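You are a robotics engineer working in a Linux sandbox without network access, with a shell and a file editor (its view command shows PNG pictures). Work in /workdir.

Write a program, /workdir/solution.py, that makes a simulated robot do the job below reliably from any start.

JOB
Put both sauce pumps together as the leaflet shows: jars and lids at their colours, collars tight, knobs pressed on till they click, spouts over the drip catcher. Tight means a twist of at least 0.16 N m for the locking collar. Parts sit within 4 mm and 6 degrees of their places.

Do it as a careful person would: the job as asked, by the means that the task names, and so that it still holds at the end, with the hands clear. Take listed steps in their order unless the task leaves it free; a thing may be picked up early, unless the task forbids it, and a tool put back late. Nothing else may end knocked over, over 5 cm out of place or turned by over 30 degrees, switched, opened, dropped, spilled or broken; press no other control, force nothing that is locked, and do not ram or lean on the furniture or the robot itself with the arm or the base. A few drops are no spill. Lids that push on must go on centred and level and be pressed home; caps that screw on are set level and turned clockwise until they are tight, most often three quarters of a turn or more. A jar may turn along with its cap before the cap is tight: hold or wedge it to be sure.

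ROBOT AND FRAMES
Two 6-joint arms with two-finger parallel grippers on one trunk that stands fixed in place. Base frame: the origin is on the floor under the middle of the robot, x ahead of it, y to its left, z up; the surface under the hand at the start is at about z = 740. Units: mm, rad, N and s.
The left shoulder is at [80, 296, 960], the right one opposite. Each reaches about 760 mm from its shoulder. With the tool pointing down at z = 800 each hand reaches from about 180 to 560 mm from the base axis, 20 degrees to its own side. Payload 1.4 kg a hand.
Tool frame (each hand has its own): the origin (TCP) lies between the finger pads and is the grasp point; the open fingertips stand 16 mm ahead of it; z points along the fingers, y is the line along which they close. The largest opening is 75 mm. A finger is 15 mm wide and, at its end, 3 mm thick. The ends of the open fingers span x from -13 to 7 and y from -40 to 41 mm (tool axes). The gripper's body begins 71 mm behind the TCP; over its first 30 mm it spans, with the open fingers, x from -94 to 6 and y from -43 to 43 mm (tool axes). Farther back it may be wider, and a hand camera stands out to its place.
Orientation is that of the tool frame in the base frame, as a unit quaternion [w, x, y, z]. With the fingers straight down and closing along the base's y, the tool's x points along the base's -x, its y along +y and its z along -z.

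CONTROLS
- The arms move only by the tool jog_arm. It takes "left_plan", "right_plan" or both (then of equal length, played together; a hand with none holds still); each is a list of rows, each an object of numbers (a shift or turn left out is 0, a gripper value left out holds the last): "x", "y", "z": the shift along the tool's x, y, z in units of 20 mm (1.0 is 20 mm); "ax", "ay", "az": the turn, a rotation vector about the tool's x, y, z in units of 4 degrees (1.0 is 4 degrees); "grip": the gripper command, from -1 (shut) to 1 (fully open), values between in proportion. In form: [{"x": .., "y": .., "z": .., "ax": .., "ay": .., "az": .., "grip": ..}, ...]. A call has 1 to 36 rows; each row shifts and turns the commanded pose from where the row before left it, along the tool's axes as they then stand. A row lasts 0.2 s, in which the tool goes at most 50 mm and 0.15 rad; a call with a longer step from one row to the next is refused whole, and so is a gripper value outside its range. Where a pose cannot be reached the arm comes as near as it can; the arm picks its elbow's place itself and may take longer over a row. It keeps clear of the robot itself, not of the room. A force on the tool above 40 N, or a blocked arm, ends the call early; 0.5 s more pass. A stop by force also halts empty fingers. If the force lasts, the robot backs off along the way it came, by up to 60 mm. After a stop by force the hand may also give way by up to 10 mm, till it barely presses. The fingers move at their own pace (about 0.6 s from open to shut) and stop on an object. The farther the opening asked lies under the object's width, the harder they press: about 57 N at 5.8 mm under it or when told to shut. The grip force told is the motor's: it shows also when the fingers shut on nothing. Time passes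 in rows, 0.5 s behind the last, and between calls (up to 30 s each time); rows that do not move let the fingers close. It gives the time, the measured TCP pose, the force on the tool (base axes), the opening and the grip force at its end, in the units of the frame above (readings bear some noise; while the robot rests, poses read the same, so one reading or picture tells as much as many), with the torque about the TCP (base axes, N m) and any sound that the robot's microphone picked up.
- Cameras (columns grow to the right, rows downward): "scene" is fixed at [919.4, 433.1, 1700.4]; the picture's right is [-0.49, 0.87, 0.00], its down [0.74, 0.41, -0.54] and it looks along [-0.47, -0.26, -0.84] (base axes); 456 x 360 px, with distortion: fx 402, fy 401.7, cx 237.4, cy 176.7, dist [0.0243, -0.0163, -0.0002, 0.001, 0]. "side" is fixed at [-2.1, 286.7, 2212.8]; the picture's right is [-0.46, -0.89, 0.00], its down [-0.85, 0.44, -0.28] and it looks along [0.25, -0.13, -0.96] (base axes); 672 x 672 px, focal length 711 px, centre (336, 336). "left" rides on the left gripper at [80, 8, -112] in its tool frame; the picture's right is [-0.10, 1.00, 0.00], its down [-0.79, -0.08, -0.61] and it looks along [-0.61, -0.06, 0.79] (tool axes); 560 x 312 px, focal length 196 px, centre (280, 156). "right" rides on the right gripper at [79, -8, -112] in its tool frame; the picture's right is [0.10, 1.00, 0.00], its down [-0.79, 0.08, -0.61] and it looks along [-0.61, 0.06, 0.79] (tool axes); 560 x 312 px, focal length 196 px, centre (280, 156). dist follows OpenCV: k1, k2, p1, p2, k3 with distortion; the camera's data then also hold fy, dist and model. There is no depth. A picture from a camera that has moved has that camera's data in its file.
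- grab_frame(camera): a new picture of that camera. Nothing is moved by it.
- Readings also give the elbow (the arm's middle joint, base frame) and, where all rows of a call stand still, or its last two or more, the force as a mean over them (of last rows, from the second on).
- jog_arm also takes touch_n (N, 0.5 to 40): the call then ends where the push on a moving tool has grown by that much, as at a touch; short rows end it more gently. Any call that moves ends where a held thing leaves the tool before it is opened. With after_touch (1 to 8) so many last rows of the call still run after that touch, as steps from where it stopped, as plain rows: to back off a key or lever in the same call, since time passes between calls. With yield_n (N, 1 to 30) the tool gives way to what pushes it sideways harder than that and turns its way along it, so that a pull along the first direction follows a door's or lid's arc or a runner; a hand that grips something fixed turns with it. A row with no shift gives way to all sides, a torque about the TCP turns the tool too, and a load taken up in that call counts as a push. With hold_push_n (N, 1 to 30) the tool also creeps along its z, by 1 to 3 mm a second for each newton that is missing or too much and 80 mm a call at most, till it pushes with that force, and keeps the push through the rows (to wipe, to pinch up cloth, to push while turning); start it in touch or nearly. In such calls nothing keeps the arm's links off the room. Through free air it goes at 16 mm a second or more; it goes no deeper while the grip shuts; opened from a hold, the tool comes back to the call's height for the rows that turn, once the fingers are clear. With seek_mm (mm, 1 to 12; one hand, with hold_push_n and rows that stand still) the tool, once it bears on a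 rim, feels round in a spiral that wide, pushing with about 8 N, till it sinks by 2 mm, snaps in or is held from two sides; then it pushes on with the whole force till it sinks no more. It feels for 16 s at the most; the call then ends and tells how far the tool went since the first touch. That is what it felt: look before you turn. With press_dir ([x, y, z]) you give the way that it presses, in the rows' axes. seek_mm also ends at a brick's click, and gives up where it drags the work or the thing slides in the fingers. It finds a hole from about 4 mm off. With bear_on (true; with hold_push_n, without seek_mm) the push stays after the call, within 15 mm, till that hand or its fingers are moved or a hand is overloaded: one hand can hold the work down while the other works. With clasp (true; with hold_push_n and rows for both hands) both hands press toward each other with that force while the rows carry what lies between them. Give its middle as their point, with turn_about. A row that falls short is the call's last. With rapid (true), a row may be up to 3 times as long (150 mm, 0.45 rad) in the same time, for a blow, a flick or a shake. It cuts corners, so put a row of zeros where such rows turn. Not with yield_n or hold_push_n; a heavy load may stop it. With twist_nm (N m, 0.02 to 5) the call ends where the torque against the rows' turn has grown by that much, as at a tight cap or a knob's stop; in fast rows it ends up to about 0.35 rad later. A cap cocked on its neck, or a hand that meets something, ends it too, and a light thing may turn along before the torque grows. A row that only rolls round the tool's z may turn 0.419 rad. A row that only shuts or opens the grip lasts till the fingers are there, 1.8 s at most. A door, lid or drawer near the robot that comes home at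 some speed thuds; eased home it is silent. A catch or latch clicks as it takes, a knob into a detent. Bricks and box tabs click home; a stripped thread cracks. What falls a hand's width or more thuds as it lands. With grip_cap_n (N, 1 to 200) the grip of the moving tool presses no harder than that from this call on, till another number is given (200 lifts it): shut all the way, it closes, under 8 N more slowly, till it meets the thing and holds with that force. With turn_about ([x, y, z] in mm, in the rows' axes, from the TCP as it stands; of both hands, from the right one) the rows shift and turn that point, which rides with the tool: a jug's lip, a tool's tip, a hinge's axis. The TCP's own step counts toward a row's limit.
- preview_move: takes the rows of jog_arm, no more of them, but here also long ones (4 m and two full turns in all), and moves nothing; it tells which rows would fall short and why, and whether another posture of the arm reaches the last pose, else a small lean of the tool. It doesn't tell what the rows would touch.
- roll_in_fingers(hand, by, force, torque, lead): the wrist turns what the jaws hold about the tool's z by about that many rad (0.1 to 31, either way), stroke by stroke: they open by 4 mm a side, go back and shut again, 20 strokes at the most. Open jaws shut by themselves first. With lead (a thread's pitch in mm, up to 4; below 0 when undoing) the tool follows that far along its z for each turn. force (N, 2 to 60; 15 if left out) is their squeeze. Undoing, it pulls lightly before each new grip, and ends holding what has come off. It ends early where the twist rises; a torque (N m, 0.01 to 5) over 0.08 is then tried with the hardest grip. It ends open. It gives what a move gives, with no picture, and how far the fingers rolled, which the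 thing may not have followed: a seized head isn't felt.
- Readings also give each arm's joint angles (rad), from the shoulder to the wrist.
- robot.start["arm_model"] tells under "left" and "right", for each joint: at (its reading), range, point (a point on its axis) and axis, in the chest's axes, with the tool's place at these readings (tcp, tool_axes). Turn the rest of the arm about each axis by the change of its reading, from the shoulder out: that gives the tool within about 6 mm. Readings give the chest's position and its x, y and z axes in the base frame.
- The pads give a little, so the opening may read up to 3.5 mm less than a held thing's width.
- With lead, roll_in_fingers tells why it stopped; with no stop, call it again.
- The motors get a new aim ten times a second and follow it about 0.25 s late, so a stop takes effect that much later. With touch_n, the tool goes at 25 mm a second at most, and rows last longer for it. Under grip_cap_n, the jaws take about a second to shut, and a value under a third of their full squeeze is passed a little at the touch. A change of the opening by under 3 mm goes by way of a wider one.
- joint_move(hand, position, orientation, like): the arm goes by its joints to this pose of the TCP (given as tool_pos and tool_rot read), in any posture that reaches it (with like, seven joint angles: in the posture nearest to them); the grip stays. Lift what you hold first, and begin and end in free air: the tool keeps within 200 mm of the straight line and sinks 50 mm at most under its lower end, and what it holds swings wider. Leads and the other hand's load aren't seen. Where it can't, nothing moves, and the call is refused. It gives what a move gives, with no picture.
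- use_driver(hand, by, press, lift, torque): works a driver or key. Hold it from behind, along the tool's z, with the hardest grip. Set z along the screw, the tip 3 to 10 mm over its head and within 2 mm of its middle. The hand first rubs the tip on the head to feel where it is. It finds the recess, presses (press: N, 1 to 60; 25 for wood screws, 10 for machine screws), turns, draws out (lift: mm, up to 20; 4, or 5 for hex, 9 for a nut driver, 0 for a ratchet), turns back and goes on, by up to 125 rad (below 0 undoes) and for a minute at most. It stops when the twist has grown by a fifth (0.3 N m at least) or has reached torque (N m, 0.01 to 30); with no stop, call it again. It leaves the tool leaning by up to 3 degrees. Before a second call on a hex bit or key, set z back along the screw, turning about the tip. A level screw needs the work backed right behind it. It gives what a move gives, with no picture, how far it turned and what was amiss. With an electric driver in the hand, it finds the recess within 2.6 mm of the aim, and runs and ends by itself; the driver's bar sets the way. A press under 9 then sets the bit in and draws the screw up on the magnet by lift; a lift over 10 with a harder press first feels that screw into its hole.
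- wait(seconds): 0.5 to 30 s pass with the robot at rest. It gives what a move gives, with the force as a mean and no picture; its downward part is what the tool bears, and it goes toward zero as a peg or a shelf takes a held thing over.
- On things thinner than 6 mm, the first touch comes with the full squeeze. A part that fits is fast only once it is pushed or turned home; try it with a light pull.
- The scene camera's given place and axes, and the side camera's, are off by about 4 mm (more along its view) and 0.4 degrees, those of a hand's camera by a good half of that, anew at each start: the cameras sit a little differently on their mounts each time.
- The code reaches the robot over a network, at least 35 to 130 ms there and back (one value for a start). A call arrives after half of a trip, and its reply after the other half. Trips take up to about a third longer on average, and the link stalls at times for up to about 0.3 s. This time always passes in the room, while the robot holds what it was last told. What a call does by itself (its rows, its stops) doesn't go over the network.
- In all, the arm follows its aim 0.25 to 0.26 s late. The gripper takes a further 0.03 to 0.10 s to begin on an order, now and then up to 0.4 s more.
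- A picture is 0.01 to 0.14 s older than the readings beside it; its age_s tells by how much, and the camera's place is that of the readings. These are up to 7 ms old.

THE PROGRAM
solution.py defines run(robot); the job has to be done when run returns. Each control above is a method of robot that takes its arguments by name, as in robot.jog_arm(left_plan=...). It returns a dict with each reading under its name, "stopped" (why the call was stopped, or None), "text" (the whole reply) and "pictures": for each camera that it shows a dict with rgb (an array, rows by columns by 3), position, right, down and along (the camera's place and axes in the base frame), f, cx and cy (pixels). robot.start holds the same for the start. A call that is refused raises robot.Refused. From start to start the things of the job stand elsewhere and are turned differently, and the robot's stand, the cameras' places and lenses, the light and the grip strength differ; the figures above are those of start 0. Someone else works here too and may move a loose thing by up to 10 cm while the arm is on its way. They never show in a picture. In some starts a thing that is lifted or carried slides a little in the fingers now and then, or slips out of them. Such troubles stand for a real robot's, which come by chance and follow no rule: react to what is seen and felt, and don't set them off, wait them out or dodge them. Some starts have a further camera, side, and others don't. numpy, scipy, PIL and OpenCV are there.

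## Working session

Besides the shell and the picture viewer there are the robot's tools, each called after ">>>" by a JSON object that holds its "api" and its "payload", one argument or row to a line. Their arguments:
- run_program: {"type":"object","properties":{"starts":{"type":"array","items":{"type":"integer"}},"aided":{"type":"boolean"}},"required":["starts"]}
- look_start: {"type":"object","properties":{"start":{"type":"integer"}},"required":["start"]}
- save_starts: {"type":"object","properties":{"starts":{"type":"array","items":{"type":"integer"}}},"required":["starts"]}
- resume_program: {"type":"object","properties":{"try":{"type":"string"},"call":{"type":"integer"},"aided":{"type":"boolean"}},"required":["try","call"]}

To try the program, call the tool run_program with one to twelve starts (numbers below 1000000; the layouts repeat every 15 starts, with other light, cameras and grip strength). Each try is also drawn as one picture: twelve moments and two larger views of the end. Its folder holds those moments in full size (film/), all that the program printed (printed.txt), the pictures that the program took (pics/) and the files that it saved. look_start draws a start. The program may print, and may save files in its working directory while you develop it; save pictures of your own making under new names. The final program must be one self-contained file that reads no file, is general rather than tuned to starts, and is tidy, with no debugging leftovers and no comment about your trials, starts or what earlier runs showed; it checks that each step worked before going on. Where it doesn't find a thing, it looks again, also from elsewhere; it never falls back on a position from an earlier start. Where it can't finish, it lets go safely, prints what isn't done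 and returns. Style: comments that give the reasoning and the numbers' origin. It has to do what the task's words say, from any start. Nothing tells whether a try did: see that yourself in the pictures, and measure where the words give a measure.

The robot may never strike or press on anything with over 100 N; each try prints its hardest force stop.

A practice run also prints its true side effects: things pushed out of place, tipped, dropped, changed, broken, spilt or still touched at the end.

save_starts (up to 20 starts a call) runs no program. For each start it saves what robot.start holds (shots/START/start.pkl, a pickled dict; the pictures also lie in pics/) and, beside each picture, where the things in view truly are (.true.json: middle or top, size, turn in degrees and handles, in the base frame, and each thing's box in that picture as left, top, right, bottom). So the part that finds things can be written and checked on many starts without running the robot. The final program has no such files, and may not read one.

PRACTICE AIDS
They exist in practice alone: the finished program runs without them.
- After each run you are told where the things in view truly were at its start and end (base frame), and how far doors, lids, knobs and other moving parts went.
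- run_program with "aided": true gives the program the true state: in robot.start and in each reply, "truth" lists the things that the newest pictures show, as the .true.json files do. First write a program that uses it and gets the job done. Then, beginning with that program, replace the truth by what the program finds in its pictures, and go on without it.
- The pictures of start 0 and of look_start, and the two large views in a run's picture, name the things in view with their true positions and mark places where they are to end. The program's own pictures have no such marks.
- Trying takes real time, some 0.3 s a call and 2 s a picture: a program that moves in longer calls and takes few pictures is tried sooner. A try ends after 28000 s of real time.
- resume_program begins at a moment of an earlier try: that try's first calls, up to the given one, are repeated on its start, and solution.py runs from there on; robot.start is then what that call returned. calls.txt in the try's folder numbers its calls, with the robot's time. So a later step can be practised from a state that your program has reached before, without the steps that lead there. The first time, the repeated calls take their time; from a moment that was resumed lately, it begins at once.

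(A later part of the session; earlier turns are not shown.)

```bash
cd /workdir; ls runs | tail -2; grep -v "<<" runs/009*/log.txt | cut -c1-220
```

```text
008_start6
009_start6
 233  348 T 1 2.50 [1 1 1][-57.3  57.3  57.3] [ 4. 17.  6.][-229.2  286.5  343.8] 
     [-0.5 -0.8 -0.4 -0.3 -0.3  0.1]0.7 [ 0.3 -0.9  2.  -0.6  0.8 -0. ]1.0 [ 0.2 -0.7 -0.2 -0.1 -0.4 -0.2]0.5 [ 0.3  0.2 -1.2  0.6  0.6  0.1]0.5 
     wait [-0.1  0.  -0.1] desc [-0.9  0.4 -2.7]
 239  359 T 3 2.50 [1 1 1][-57.3  57.3  57.3] [ 2. 14.  3.][-171.9  458.4  343.8] 
     [-0.6 -0.7 -0.2  0.   0.4 -0. ]0.9 [ 1.3  0.1  2.1 -1.1  0.2  0. ]1.2 [ 0.1  0.2  1.1 -0.8 -0.5 -0. ]0.6 [ 0.4  0.2 -1.3  0.6 -0.4  0. ]0.9 
     wait [-0.1  0.  -0.1] desc [ 0.6 -0.3  0.4]
 245  369 T 2 6 [1 1 1][-57.3  57.3  57.3] [ 5. 13.  2.][-114.6  401.1  229.2] 
     [ 0.4 -1.1  2.  -1.4  0.2  0.1]0.3 [-0.8 -1.2  0.  -0.4  0.2 -0.1]1.1 [-0.1  0.5 -0.6  0.6 -0.   0.1]0.2 [-0.4  2.3 -0.5  0.4 -0.5  0.1]0.3 
     wait [ 0.  -0.1 -0.1] desc [-0.1 -0.2  0.8]
 252  381 T 1 2.50 [1 1 1][-57.3  57.3  57.3] [ 5. 16.  2.][-286.5  458.4  401.1] 
     [-0.8 -0.8  1.4 -0.5  0.1 -0.2]1.1 [ 0.1 -1.1 -0.4 -0.7  0.4  0.3]1.2 [ 0.5  0.4  0.2 -0.1 -0.8  0. ]1.3 [ 0.2  0.2  0.   1.   0.  -0.1]1.1 
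     wait [-0.1 -0.1 -0.2] desc [ 0.3 -0.7 -0.5]
 258  392 T 3 2.50 [1 1 1][-57.3  57.3  57.3] [-0. 11.  4.][-229.2  401.1  343.8] 
     [ 1.7  0.4  1.6 -0.9 -0.2  0. ]2.0 [ 0.1  0.3 -2.4  1.  -0.1 -0.1]0.7 [ 0.  -0.1  1.4 -0.9  0.4 -0.1]0.5 [-0.1  0.3 -0.4  0.3 -0.   0.1]0.1 
     wait [-0.1  0.  -0.1] desc [0.  0.1 1.2]
 264  402 T 2 6 [1 1 1][-57.3  57.3  57.3] [ 7. 13.  3.][-171.9  343.8  458.4] 
     [-0.7 -0.6  3.7 -3.   0.1  0. ]0.8 [ 0.   0.2 -3.7  2.4 -0.1 -0. ]0.3 [ 0.1 -0.2  1.6 -0.6 -0.   0.1]0.6 [-0.8  0.7 -2.   1.5  0.3 -0.3]1.3 
     wait [-0.1 -0.1 -0.1] desc [-0.5 -0.9 -0. ]
 271  414 T 1 2.50 [1 1 1][-57.3  57.3  57.3] [4. 6. 9.][-515.7  401.1  171.9] 
     [-0.3  1.2 -1.4  1.2 -0.1 -0.1]0.3 [ 0.4  1.5 -0.6 -1.4  0.8  0.2]1.7 [-0.2  0.9  0.8  0.4 -0.9 -0. ]1.2 [0.1 0.1 0.6 0.4 0.2 0.2]0.8 
     wait [-0.1  0.  -0.2] desc [0.1 0.2 2.4]
 277  424 T 3 2.50 [1 1 1][-57.3  57.3  57.3] [4. 7. 4.][-343.8  343.8  114.6] 
     [-0.2  0.6  0.5  0.7  0.4  0.3]1.1 [-0.6  1.3 -0.7  1.2 -0.5 -0.4]0.8 [ 0.3  1.  -0.4 -0.4  0.2  0.3]0.8 [ 0.9  0.5  1.4 -1.9  0.1  0.1]1.1 
     wait [ 0.   0.  -0.1] desc [0.8 0.2 4. ]
 283  434 T 2 6 [1 1 1][-57.3  57.3  57.3] [ 5. 13.  7.][-286.5  286.5  229.2] 
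     [-1.1 -0.4  1.2 -1.2 -0.2 -0.2]1.2 [-0.5 -1.  -1.3  1.5 -0.5  0.2]0.1 [ 0.5  1.3  0.1 -0.1  1.   0.2]0.3 [ 0.7  0.3 -0.8  0.1  0.3  0. ]0.8 
     wait [ 0.  -0.1 -0.2] desc [-1.1  0.4 -0.1]
 291  450 T 1 2.50 [1 1 1][-57.3  57.3  57.3] [-3. -4.  0.][-229.2 -114.6   57.3] 
     [ 1.4  3.4  1.7 -0.2  1.   0.3]1.4 [0.8 2.7 1.  0.  0.3 0.2]1.1 [ 0.6  1.8 -0.  -0.2  0.2 -0.2]0.5 [ 0.6  1.7 -0.8 -0.   0.3  0. ]0.7 
     wait [ 0.4  0.4 -0.4] desc [-0.2 -0.1  2.1]
 297  460 T 3 2.50 [1 1 1][-57.3  57.3  57.3] [-2. -8. -1.][-286.5  114.6  286.5] 
     [ 1.   3.9  1.  -0.3  0.5  0.3]1.2 [ 1.5  3.6  1.2 -0.9  1.4  0.1]0.7 [ 0.2  2.2  1.  -0.6 -1.  -0.3]1.1 [ 0.2  2.4 -0.5  1.5  0.3 -0.1]0.9 
     wait [0. 0. 0.] desc [0.5 0.1 2.7]
 303  470 T 2 6 [1 1 1][-57.3  57.3  57.3] [ 4.  9. -3.][114.6 229.2 171.9] 
     [0.8 2.5 2.  0.2 0.9 0.2]1.6 [-0.5  0.6  1.  -1.9 -0.6 -0. ]1.0 [ 0.5 -0.3 -0.6  0.1  0.3  0.2]0.5 [-1.  -1.7  1.  -1.5 -0.4 -0.2]1.2 
     wait [ 0.1 -0.2 -0.2] desc [ 0.1 -1.4  0.3]
 310  482 T 1 2.50 [1 1 1][-57.3  57.3  57.3] [ -1. -12.   2.][-114.6  573.    57.3] 
     [ 1.5  7.2 -0.  -0.3 -0.7  0.2]2.4 [ 0.9  4.3 -1.   0.5  0.6  0.1]0.3 [ 0.7  1.4  3.4 -1.6  0.3  0.2]1.0 [-0.8  0.  -0.6  0.1 -0.7 -0.2]0.4 
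     wait [0. 0. 0.] desc [0.5 0.1 1.3]
 316  493 T 3 2.50 [1 1 1][-57.3  57.3  57.3] [ 0. -3.  8.][-343.8  401.1 -114.6] 
     [ 0.4  2.   1.4 -0.7 -0.2  0.2]0.8 [ 0.9  3.2 -1.8  1.   0.5  0.4]0.6 [ 0.2  2.3  2.6 -1.3 -0.9 -0.2]1.2 [ 0.6  1.8 -3.7  1.2  0.6  0.2]1.3 
     wait [ 0.  -0.1 -0.1] desc [-0.2  0.1  0.6]
 322  503 T 2 6 [1 1 1][-57.3  57.3  57.3] [1. 2. 7.][-401.1  401.1   -0. ] 
     [ 0.3  4.2 -1.8  0.5 -0.3  0.3]1.0 [ 0.4  3.7  2.4 -1.3 -0.4 -0.1]1.0 [ 0.7 -0.9 -0.9  1.2  0.7  0.2]0.4 [ 0.1 -1.4  0.5 -0.2  0.  -0. ]0.2 
     wait [ 0.  -0.1 -0.1] desc [-0.  -0.6 -1.8]
 322  503 END cpu 5 MB 79
```

```bash
cd /workdir; wc -l src/*.py; ls runs exp tools; cat build.py
```

```text
   160 src/arm.py
    70 src/dev.py
    42 src/explore_lib.py
    81 src/filter.py
   193 src/find.py
    73 src/grips.py
    86 src/hand.py
    59 src/job.py
   195 src/kin.py
    84 src/parts.py
   254 src/plan.py
    61 src/seats.py
   139 src/shape.py
   223 src/skills.py
   291 src/view.py
   174 src/world.py
    42 src/x1.py
    69 src/x2.py
    59 src/x3.py
  2355 total
exp:
servo.py

runs:
002_start0
003_start0
004_start10
004_start6
004_start7
005_start0
005_start13
006_start0
007_start1
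007_start11
007_start12
007_start13
007_start14
007_start2
007_start3
007_start4
007_start5
007_start7
007_start8
007_start9
008_start6
009_start6

tools:
b0.py
bun0.py
bun1.py
bun2.py
bun3.py
bun4.py
cand.py
det0.py
det1.py
detall.sh
dims.py
err.py
fing0.py
fing1.py
fing2.py
kin0.py
lag.py
lib.py
looks.py
ortho.py
plan0.py
refine.py
reg0.py
replay.py
sheet.py
showdet.py
stiff.py
t_fit.py
t_kin.py
zoom.py
zoomdet.py
#!/usr/bin/env python3
"""build.py final | build.py key=value ... (dev build; values are json)"""
import sys,json,re
src=''.join(open(f'/workdir/src/{f}.py').read() for f in open('/workdir/src/ORDER').read().split())
if sys.argv[1:]==['final']:
    src=''.join(l for l in src.splitlines(True) if not re.match(r'\s*(note|mark|trace)\(',l))
else:
    src="import os\nos.environ['OMP_NUM_THREADS']=os.environ['OPENBLAS_NUM_THREADS']='1'\n"+src+open('/workdir/src/dev.py').read()
    json.dump({k:json.loads(v) for k,v in (a.split('=',1) for a in sys.argv[1:])},open('/workdir/dev.json','w'))
compile(src,'solution.py','exec'); open('/workdir/solution.py','w').write(src); print(len(src.splitlines()),'lines')
```

```bash
cd /workdir; cat src/kin.py src/filter.py src/shape.py
```

```text
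import math
import numpy as np
import cv2

UP = np.array([0.0, 0.0, 1.0])


def unit(v):
    v = np.asarray(v, float)
    return v / np.linalg.norm(v)


def rot(vector):
    """Rotation matrix of a rotation vector (rad)."""
    return cv2.Rodrigues(np.asarray(vector, float).reshape(3))[0]


def rotvec(R):
    """Rotation vector (rad) of a rotation matrix."""
    w = np.array([R[2, 1] - R[1, 2], R[0, 2] - R[2, 0], R[1, 0] - R[0, 1]]) / 2
    s = np.linalg.norm(w)
    if s < 1e-3 and np.trace(R) > 1:
        return w
    return cv2.Rodrigues(np.ascontiguousarray(R))[0].ravel()


def rot_x(deg):
    return rot([math.radians(deg), 0, 0])


def rot_y(deg):
    return rot([0, math.radians(deg), 0])


def rot_z(deg):
    return rot([0, 0, math.radians(deg)])


def frame(p=(0, 0, 0), R=None):
    """4 x 4 pose from a position and a rotation matrix."""
    T = np.eye(4)
    T[:3, 3] = p
    if R is not None:
        T[:3, :3] = R
    return T


def inv(T):
    return frame(-T[:3, :3].T @ T[:3, 3], T[:3, :3].T)


def apply(T, points):
    return np.asarray(points, float) @ T[:3, :3].T + T[:3, 3]


def shifted(T, v):
    return frame(T[:3, 3] + v, T[:3, :3])


def nudge(T, step):
    """The pose T shifted (mm) and turned (rad) along its own axes."""
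    return T @ frame(step[:3], rot(step[3:]))


def gap(A, B):
    """The step for which nudge(A, step) is B."""
    D = inv(A) @ B
    return np.concatenate([D[:3, 3], rotvec(D[:3, :3])])


def length(step):
    """The size of a step in mm; a turn counts as at the arm's usual 340 mm a rad."""
    return max(np.linalg.norm(step[:3]), 340 * np.linalg.norm(step[3:]))


def adjoint(T):
    """Takes a small step along the axes of T to the same step along the axes that T is given in."""
    R = T[:3, :3]
    A = np.zeros((6, 6))
    A[:3, :3] = A[3:, 3:] = R
    A[:3, 3:] = np.cross(T[:3, 3], R.T).T
    return A


def between(A, B, part):
    """The pose that part of the way from A to B."""
    return nudge(A, gap(A, B) * part)


def nearest_rotation(M):
    U, _, Vt = np.linalg.svd(M)
    return U @ np.diag([1, 1, np.linalg.det(U @ Vt)]) @ Vt


def quat_to_matrix(q):
    w, x, y, z = unit(q)
    return np.array([[1 - 2 * (y * y + z * z), 2 * (x * y - w * z), 2 * (x * z + w * y)],
                     [2 * (x * y + w * z), 1 - 2 * (x * x + z * z), 2 * (y * z - w * x)],
                     [2 * (x * z - w * y), 2 * (y * z + w * x), 1 - 2 * (x * x + y * y)]])


def matrix_to_quat(R):
    v = rotvec(R)
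    a = np.linalg.norm(v)
    return [math.cos(a / 2), *(v * (math.sin(a / 2) / a if a > 1e-9 else 0.5))]


def wrap(deg):
    return (deg + 180) % 360 - 180


DOWN = np.diag([-1.0, 1.0, -1.0])  # fingers straight down, camera on the robot's side

# Link lengths read off robot.start["arm_model"]; both arms are alike, and angles are used in the left arm's sense.
SIDE = {'left': 1.0, 'right': -1.0}
SHOULDER_OFF, UPPER, FORE, FORE_BEND = 20.0, 264.0, math.hypot(245, 60), math.atan2(60, 245)
WRIST, TCP_IN_WRIST = 74.0, np.array([44.0, 0.0, 166.3])
Q_LOW = np.array([-2.58, -1.536, 0.035, -1.536, 0.035, -2.059])
Q_HIGH = np.array([2.58, 2.059, 3.054, 1.536, 3.107, 2.059])


def arm_base(hand):
    return np.array([60.0, 300.0 * SIDE[hand], 960.0])


def forward(hand, q):
    """Tool pose at the six joint angles, and a point and the axis of each joint."""
    c, s = math.cos(q[0]), math.sin(q[0])
    out, side = np.array([c, -s, 0.0]), np.array([s, c, 0.0])
    base = arm_base(hand)
    shoulder = base + SHOULDER_OFF * out
    elbow = shoulder + UPPER * (math.sin(q[1]) * out + math.cos(q[1]) * UP)
    a = q[1] + q[2] - math.pi / 2 - FORE_BEND
    knuckle = elbow + FORE * (math.cos(a) * out - math.sin(a) * UP)
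    pitch = q[1] + q[2] + q[3] - math.pi
    down = -math.sin(pitch) * out - math.cos(pitch) * UP
    ahead = math.cos(pitch) * out - math.sin(pitch) * UP
    wrist = knuckle + WRIST * down
    b = q[4] - math.pi / 2
    z = math.cos(b) * down + math.sin(b) * side
    y0 = math.cos(b) * side - math.sin(b) * down
    x = -math.cos(q[5]) * ahead - math.sin(q[5]) * y0
    y = math.cos(q[5]) * y0 - math.sin(q[5]) * ahead
    R = np.array([x, y, z]).T
    return (frame(wrist + R @ TCP_IN_WRIST, R), np.array([base, shoulder, elbow, knuckle, wrist, wrist]),
            np.array([-UP, side, side, side, ahead, -z]))


def inverse(hand, T):
    """Joint angles (elbow up) for a tool pose, or for a stack of them. Too far a pose gets the stretched arm."""
    x, y, z = T[..., :3, 0], T[..., :3, 1], T[..., :3, 2]
    w = T[..., :3, 3] - TCP_IN_WRIST[0] * x - TCP_IN_WRIST[2] * z - arm_base(hand)
    q0 = -np.arctan2(w[..., 1], w[..., 0])
    c, s = np.cos(q0), np.sin(q0)
    pitch = np.arctan2(s * z[..., 1] - c * z[..., 0], -z[..., 2])
    b = np.arcsin(np.clip(s * z[..., 0] + c * z[..., 1], -1, 1))
    r = np.hypot(w[..., 0], w[..., 1]) - SHOULDER_OFF + WRIST * np.sin(pitch)
    h = w[..., 2] + WRIST * np.cos(pitch)
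    d = np.clip(np.hypot(r, h), 30, UPPER + FORE - 1e-6)
    q1 = np.arctan2(r, h) - np.arccos((UPPER ** 2 + d * d - FORE ** 2) / (2 * UPPER * d))
    q2 = math.pi + FORE_BEND - np.arccos((UPPER ** 2 + FORE ** 2 - d * d) / (2 * UPPER * FORE))
    ahead = np.stack([np.cos(pitch) * c, -np.cos(pitch) * s, -np.sin(pitch)], -1)
    q5 = np.arctan2(-(ahead * y).sum(-1), -(ahead * x).sum(-1))
    return np.stack([q0, q1, q2, pitch + math.pi - q1 - q2, b + math.pi / 2, q5], -1)


def joint_room(q):
    """Angle (rad) left to the nearest joint stop or to the stretched elbow; negative where out of reach."""
    return np.minimum(np.minimum(q - Q_LOW, Q_HIGH - q).min(-1), (q[..., 2] - FORE_BEND - 0.25) / 2)


def swing(hand, A, B, pace=44.0):
    """Tool poses from A to B with the joints turning evenly, no farther apart than a row can go."""
    a, b = inverse(hand, A), inverse(hand, B)
    poses = [forward(hand, a + (b - a) * k / 8)[0] for k in range(9)]
    n = math.ceil(8 * max(length(gap(P, Q)) for P, Q in zip(poses, poses[1:])) / pace - 0.01)
    return [forward(hand, a + (b - a) * (k + 1) / n)[0] for k in range(n)]


def tool_jacobian(hand, q):
    """How the tool shifts and turns, along its own axes, with each joint."""
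    T, points, axes = forward(hand, q)
    return np.hstack([np.cross(axes, T[:3, 3] - points) @ T[:3, :3], axes @ T[:3, :3]]).T


def gravity_torque(hand, q):
    """Torque (N m) of the links' weight about each joint, from rough masses (kg) at the links' middles."""
    T, points, axes = forward(hand, q)
    masses = [((points[2] + points[3]) / 2, 1.0, 3), (points[4], 0.8, 4), (apply(T, [-40, 0, -100]), 0.9, 6),
              ((points[1] + points[2]) / 2, 1.2, 2)]
    torque = np.zeros(6)
    for at, mass, joints in masses:
        arm = at - points[:joints]
        torque[:joints] += 9.8e-3 * mass * (axes[:joints, 1] * arm[:, 0] - axes[:joints, 0] * arm[:, 1])
    return torque


# ---------------------------------------------------------------- keeping track of what is uncertain

class Node:
    """A pose that is refined by nudges along its own axes."""

    def __init__(self, T):
        self.T = T

    def correct(self, step):
        self.T = nudge(self.T, step)


ORIGIN = Node(np.eye(4))


def variances(mm, deg):
    """Covariance of a nudge from its spreads; each is one number or three."""
    return np.diag(np.concatenate([np.ones(3) * mm, np.ones(3) * np.radians(deg)]) ** 2 + 1e-10)


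class Filter:
    """One Kalman filter over the arms' errors, the cameras' mounts, the pictures' poses and the things' poses. As it
    knows how their errors go together, a look at the work makes the hand's place against that work exact, even
    though neither is known well in the room. An error is written as terms: pairs of a member and a matrix."""

    def __init__(self):
        self.index, self.P = {}, np.zeros((0, 0))

    def matrix(self, terms, size=6):
        J = np.zeros((size, len(self.P)))
        for member, D in terms:
            if member in self.index:
                J[:, self.index[member]] += D
        return J

    def put(self, member, terms, noise):
        """From now on the member's error is that of the terms, plus fresh noise."""
        J = self.matrix(terms, len(noise))
        shared = J @ self.P
        own = shared @ J.T + noise
        if member not in self.index:
            self.index[member] = len(self.P) + np.arange(len(noise))
            self.P = np.pad(self.P, (0, len(noise)))
        at = self.index[member]
        self.P[at, :J.shape[1]], self.P[:J.shape[1], at] = shared, shared.T
        self.P[np.ix_(at, at)] = (own + own.T) / 2

    def loosen(self, member, noise):
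        self.put(member, [(member, np.eye(len(noise)))], noise)

    def drop(self, member):
        keep = np.ones(len(self.P), bool)
        keep[self.index.pop(member, [])] = False
        self.P = self.P[np.ix_(keep, keep)]
        self.index = {m: np.cumsum(keep)[at] - 1 for m, at in self.index.items()}

    def covariance(self, terms):
        J = self.matrix(terms)
        C = J @ self.P @ J.T
        return (C + C.T) / 2 + variances(0.01, 0.003)

    def relation(self, a, b):
        """The pose of node b in the frame of node a, and its covariance."""
        T = inv(a.T) @ b.T
        return T, self.covariance([(b, np.eye(6)), (a, -adjoint(inv(T)))])

    def observe(self, a, b, T, information, pull=np.zeros(6)):
        """Takes in that b has the pose T in the frame of a. It is done thrice over, as the first steps are large."""
        step = np.zeros(len(self.P))
        for _ in range(3):
            A, B = [nudge(n.T, step[self.index[n]]) if n in self.index else n.T for n in (a, b)]
            J = self.matrix([(b, np.eye(6)), (a, -adjoint(inv(B) @ A))])
            shared = self.P @ J.T
            gain = shared @ np.linalg.inv(np.eye(6) + information @ J @ shared)
            step = gain @ (information @ (gap(inv(A) @ B, T) + J @ step) + pull)
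        self.P -= gain @ information @ shared.T
        self.P = (self.P + self.P.T) / 2
        for member, at in self.index.items():
            member.correct(step[at])


# ---------------------------------------------------------------- shapes

def prism(x, y, half_x, half_y, z0, z1, corner=0.0):
    """An upright box with rounded corners."""
    return (x, y, half_x, half_y, z0, z1, corner)


def disc(x, y, radius, z0, z1):
    return prism(x, y, radius, radius, z0, z1, radius)


def prism_distance(prisms, p):
    """Signed distance of the points p to the nearest of the prisms."""
    x, y, hx, hy, z0, z1, r = prisms.T[:, :, None]
    dx, dy = np.abs(p[:, 0] - x) - (hx - r), np.abs(p[:, 1] - y) - (hy - r)
    side = np.hypot(np.maximum(dx, 0), np.maximum(dy, 0)) + np.minimum(np.maximum(dx, dy), 0) - r
    dz = np.maximum(z0 - p[:, 2], p[:, 2] - z1)
    return (np.hypot(np.maximum(side, 0), np.maximum(dz, 0)) + np.minimum(np.maximum(side, dz), 0)).min(0)


def bar_distance(p, a, b, radius):
    a, b = np.asarray(a, float), np.asarray(b, float)
    t = np.clip((p - a) @ (b - a) / max((b - a) @ (b - a), 1e-9), 0, 1)
    return np.linalg.norm(p - a - t[:, None] * (b - a), axis=1) - radius


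def spread(a, b, step):
    """Evenly spaced points between a and b, short of both ends."""
    a, b = np.array(a, float), np.array(b, float)
    n = max(1, round(np.linalg.norm(b - a) / step))
    return a + (b - a) * ((np.arange(n) + 0.5) / n)[:, None]


class Shape:
    """A part as prisms less hollows, plus round bars. It gives distances (for sight lines and for the room that the
    hand needs) and the edges that a camera can see of it."""

    def __init__(self, solid, hollow=(), bars=(), lines=(), step=2.0, slack=0.0, core=None, tube=None):
        self.core, self.tube = core, tube  # further cues for a fit, see Core and Gleam
        self.slack = slack  # mm by which its seen edges may stray, as on a coil of wire
        self.solid = np.array(solid, float).reshape(-1, 7)
        self.hollow = np.array(hollow, float).reshape(-1, 7) + [0, 0, 0, 0, -0.01, 0.01, 0]
        # A hollow that reaches a face is cut well through it.
        for h in self.hollow:
            for k, way in ((4, -1), (5, 1)):
                if prism_distance(self.solid, np.array([[h[0] + h[2] - 0.1, h[1], h[k] + 0.3 * way]]))[0] > 0:
                    h[k] += 60 * way
        self.bars = [(np.array(a, float), np.array(b, float), r) for a, b, r in bars]
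        rows = []  # point, direction, radius: an edge has radius 0, else the point is on the axis of something round

        def line(a, b, radius=0.0):
            rows.extend([*p, *unit(np.subtract(b, a)), radius] for p in spread(a, b, step))

        for x, y, hx, hy, z0, z1, r in list(solid) + list(hollow):
            corners = [(x + sx * (hx - r), y + sy * (hy - r)) for sx, sy in ((1, 1), (-1, 1), (-1, -1), (1, -1))]
            for k, c in enumerate(corners):
                if k == 0 or hx > r:
                    line((*c, z0), (*c, z1), r)
                n, out = corners[(k + 1) % 4], r * rot_z(90 * k + 90)[:2, 0]
                for z in (z0, z1):
                    if c != n:
                        line((*(c + out), z), (*(n + out), z))
                    if r:
                        for a in spread([k * math.pi / 2], [(k + 1) * math.pi / 2], min(step / r, 0.3))[:, 0]:
                            rows.append([c[0] + r * math.cos(a), c[1] + r * math.sin(a), z, -math.sin(a), math.cos(a), 0, 0])
        for a, b, r in self.bars:
            if (a != b).any():
                line(a, b, r)
        for a, b in lines:
            line(a, b)
        self.rows = np.array(rows, float).reshape(-1, 7)
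        ends = [(x + s * hx, y + s * hy, z) for x, y, hx, hy, z0, z1, r in solid for s, z in ((-1, z0), (1, z1))]
        ends += [p + s * r for a, b, r in self.bars for p in (a, b) for s in (-1, 1)]
        self.low, self.high = np.min(ends, 0), np.max(ends, 0)
        self.middle, self.radius = (self.low + self.high) / 2, np.linalg.norm(self.high - self.low) / 2

    def distance(self, p):
        d = prism_distance(self.solid, p) if len(self.solid) else np.full(len(p), 1e3)
        if len(self.hollow):
            d = np.maximum(d, -prism_distance(self.hollow, p))
        for bar in self.bars:
            d = np.minimum(d, bar_distance(p, *bar))
        return d

    def surface(self, step):
        """Points all over its surface, about step apart: those of a grid that lie near, drawn on to it."""
        axes = [np.linspace(a - 0.1, b + 0.1, math.ceil((b - a) / step) + 1) for a, b in zip(self.low, self.high)]
        p = np.stack(np.meshgrid(*axes), -1).reshape(-1, 3)
        p = p[np.abs(self.distance(p)) < 0.6 * step]
        slope = np.stack([self.distance(p + e) - self.distance(p - e) for e in 0.05 * np.eye(3)], 1)
        p = p - self.distance(p)[:, None] * slope / (np.linalg.norm(slope, axis=1, keepdims=True) + 1e-9)
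        p = np.vstack([p, self.rows[self.rows[:, 6] == 0, :3]])
        return p[np.abs(self.distance(p)) < 0.5]

    def blocks(self, p, eye, margin=-0.25):
        """Which of the points p it hides from the eye; the rays are walked in steps of the free distance."""
        ray = eye - p
        length = np.linalg.norm(ray, axis=1)
        ray = ray / length[:, None]
        safe = np.where(np.abs(ray) < 1e-9, 1e-9, ray)
        a, b = (self.low - 3 - p) / safe, (self.high + 3 - p) / safe
        t, end = np.maximum(np.minimum(a, b).max(1), 0.8), np.minimum(np.maximum(a, b).min(1), length)
        hidden = np.zeros(len(p), bool)
        live = np.flatnonzero(t < end)
        while len(live):
            d = self.distance(p[live] + t[live, None] * ray[live]) - margin
            hidden[live[d < 0]] = True
            t[live] += np.maximum(d, 1.0 + 0.02 * t[live])
            live = live[(d >= 0) & (t[live] < end[live])]
        return hidden

    def outline(self, eye):
        """Points and directions of all edges, and of the outlines of round pieces as seen from the eye."""
        sharp, round_ = self.rows[self.rows[:, 6] == 0], self.rows[self.rows[:, 6] > 0]
        points, along = [sharp[:, :3]], [sharp[:, 3:6]]
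        c, t, r = round_[:, :3], round_[:, 3:6], round_[:, 6:]
        to_eye = eye - c
        to_eye -= (to_eye * t).sum(1, keepdims=True) * t
        far = np.maximum(np.linalg.norm(to_eye, axis=1, keepdims=True), 1e-6)
        cos = np.minimum(r / far, 1)
        for s in (-1, 1):
            points.append(c + r * (cos * to_eye + s * np.sqrt(1 - cos ** 2) * np.cross(t, to_eye)) / far)
            along.append(t)
        for a, b, r in self.bars:
            if (a == b).all():
                w, cos = unit(eye - a), r / np.linalg.norm(eye - a)
                u = unit(np.cross(w, [0.31, 0.83, 0.07]))
                angle = np.linspace(0, 2 * math.pi, 32, endpoint=False)[:, None]
                out = np.cos(angle) * u + np.sin(angle) * np.cross(w, u)
                points.append(a + r * (cos * w + math.sqrt(1 - cos ** 2) * out))
                along.append(np.cross(w, out))
        return np.vstack(points), np.vstack(along)

    def visible(self, points, eye):
        ok = np.abs(self.distance(points)) < 0.35
        ok[ok] = ~self.blocks(points[ok], eye)
        return ok
```

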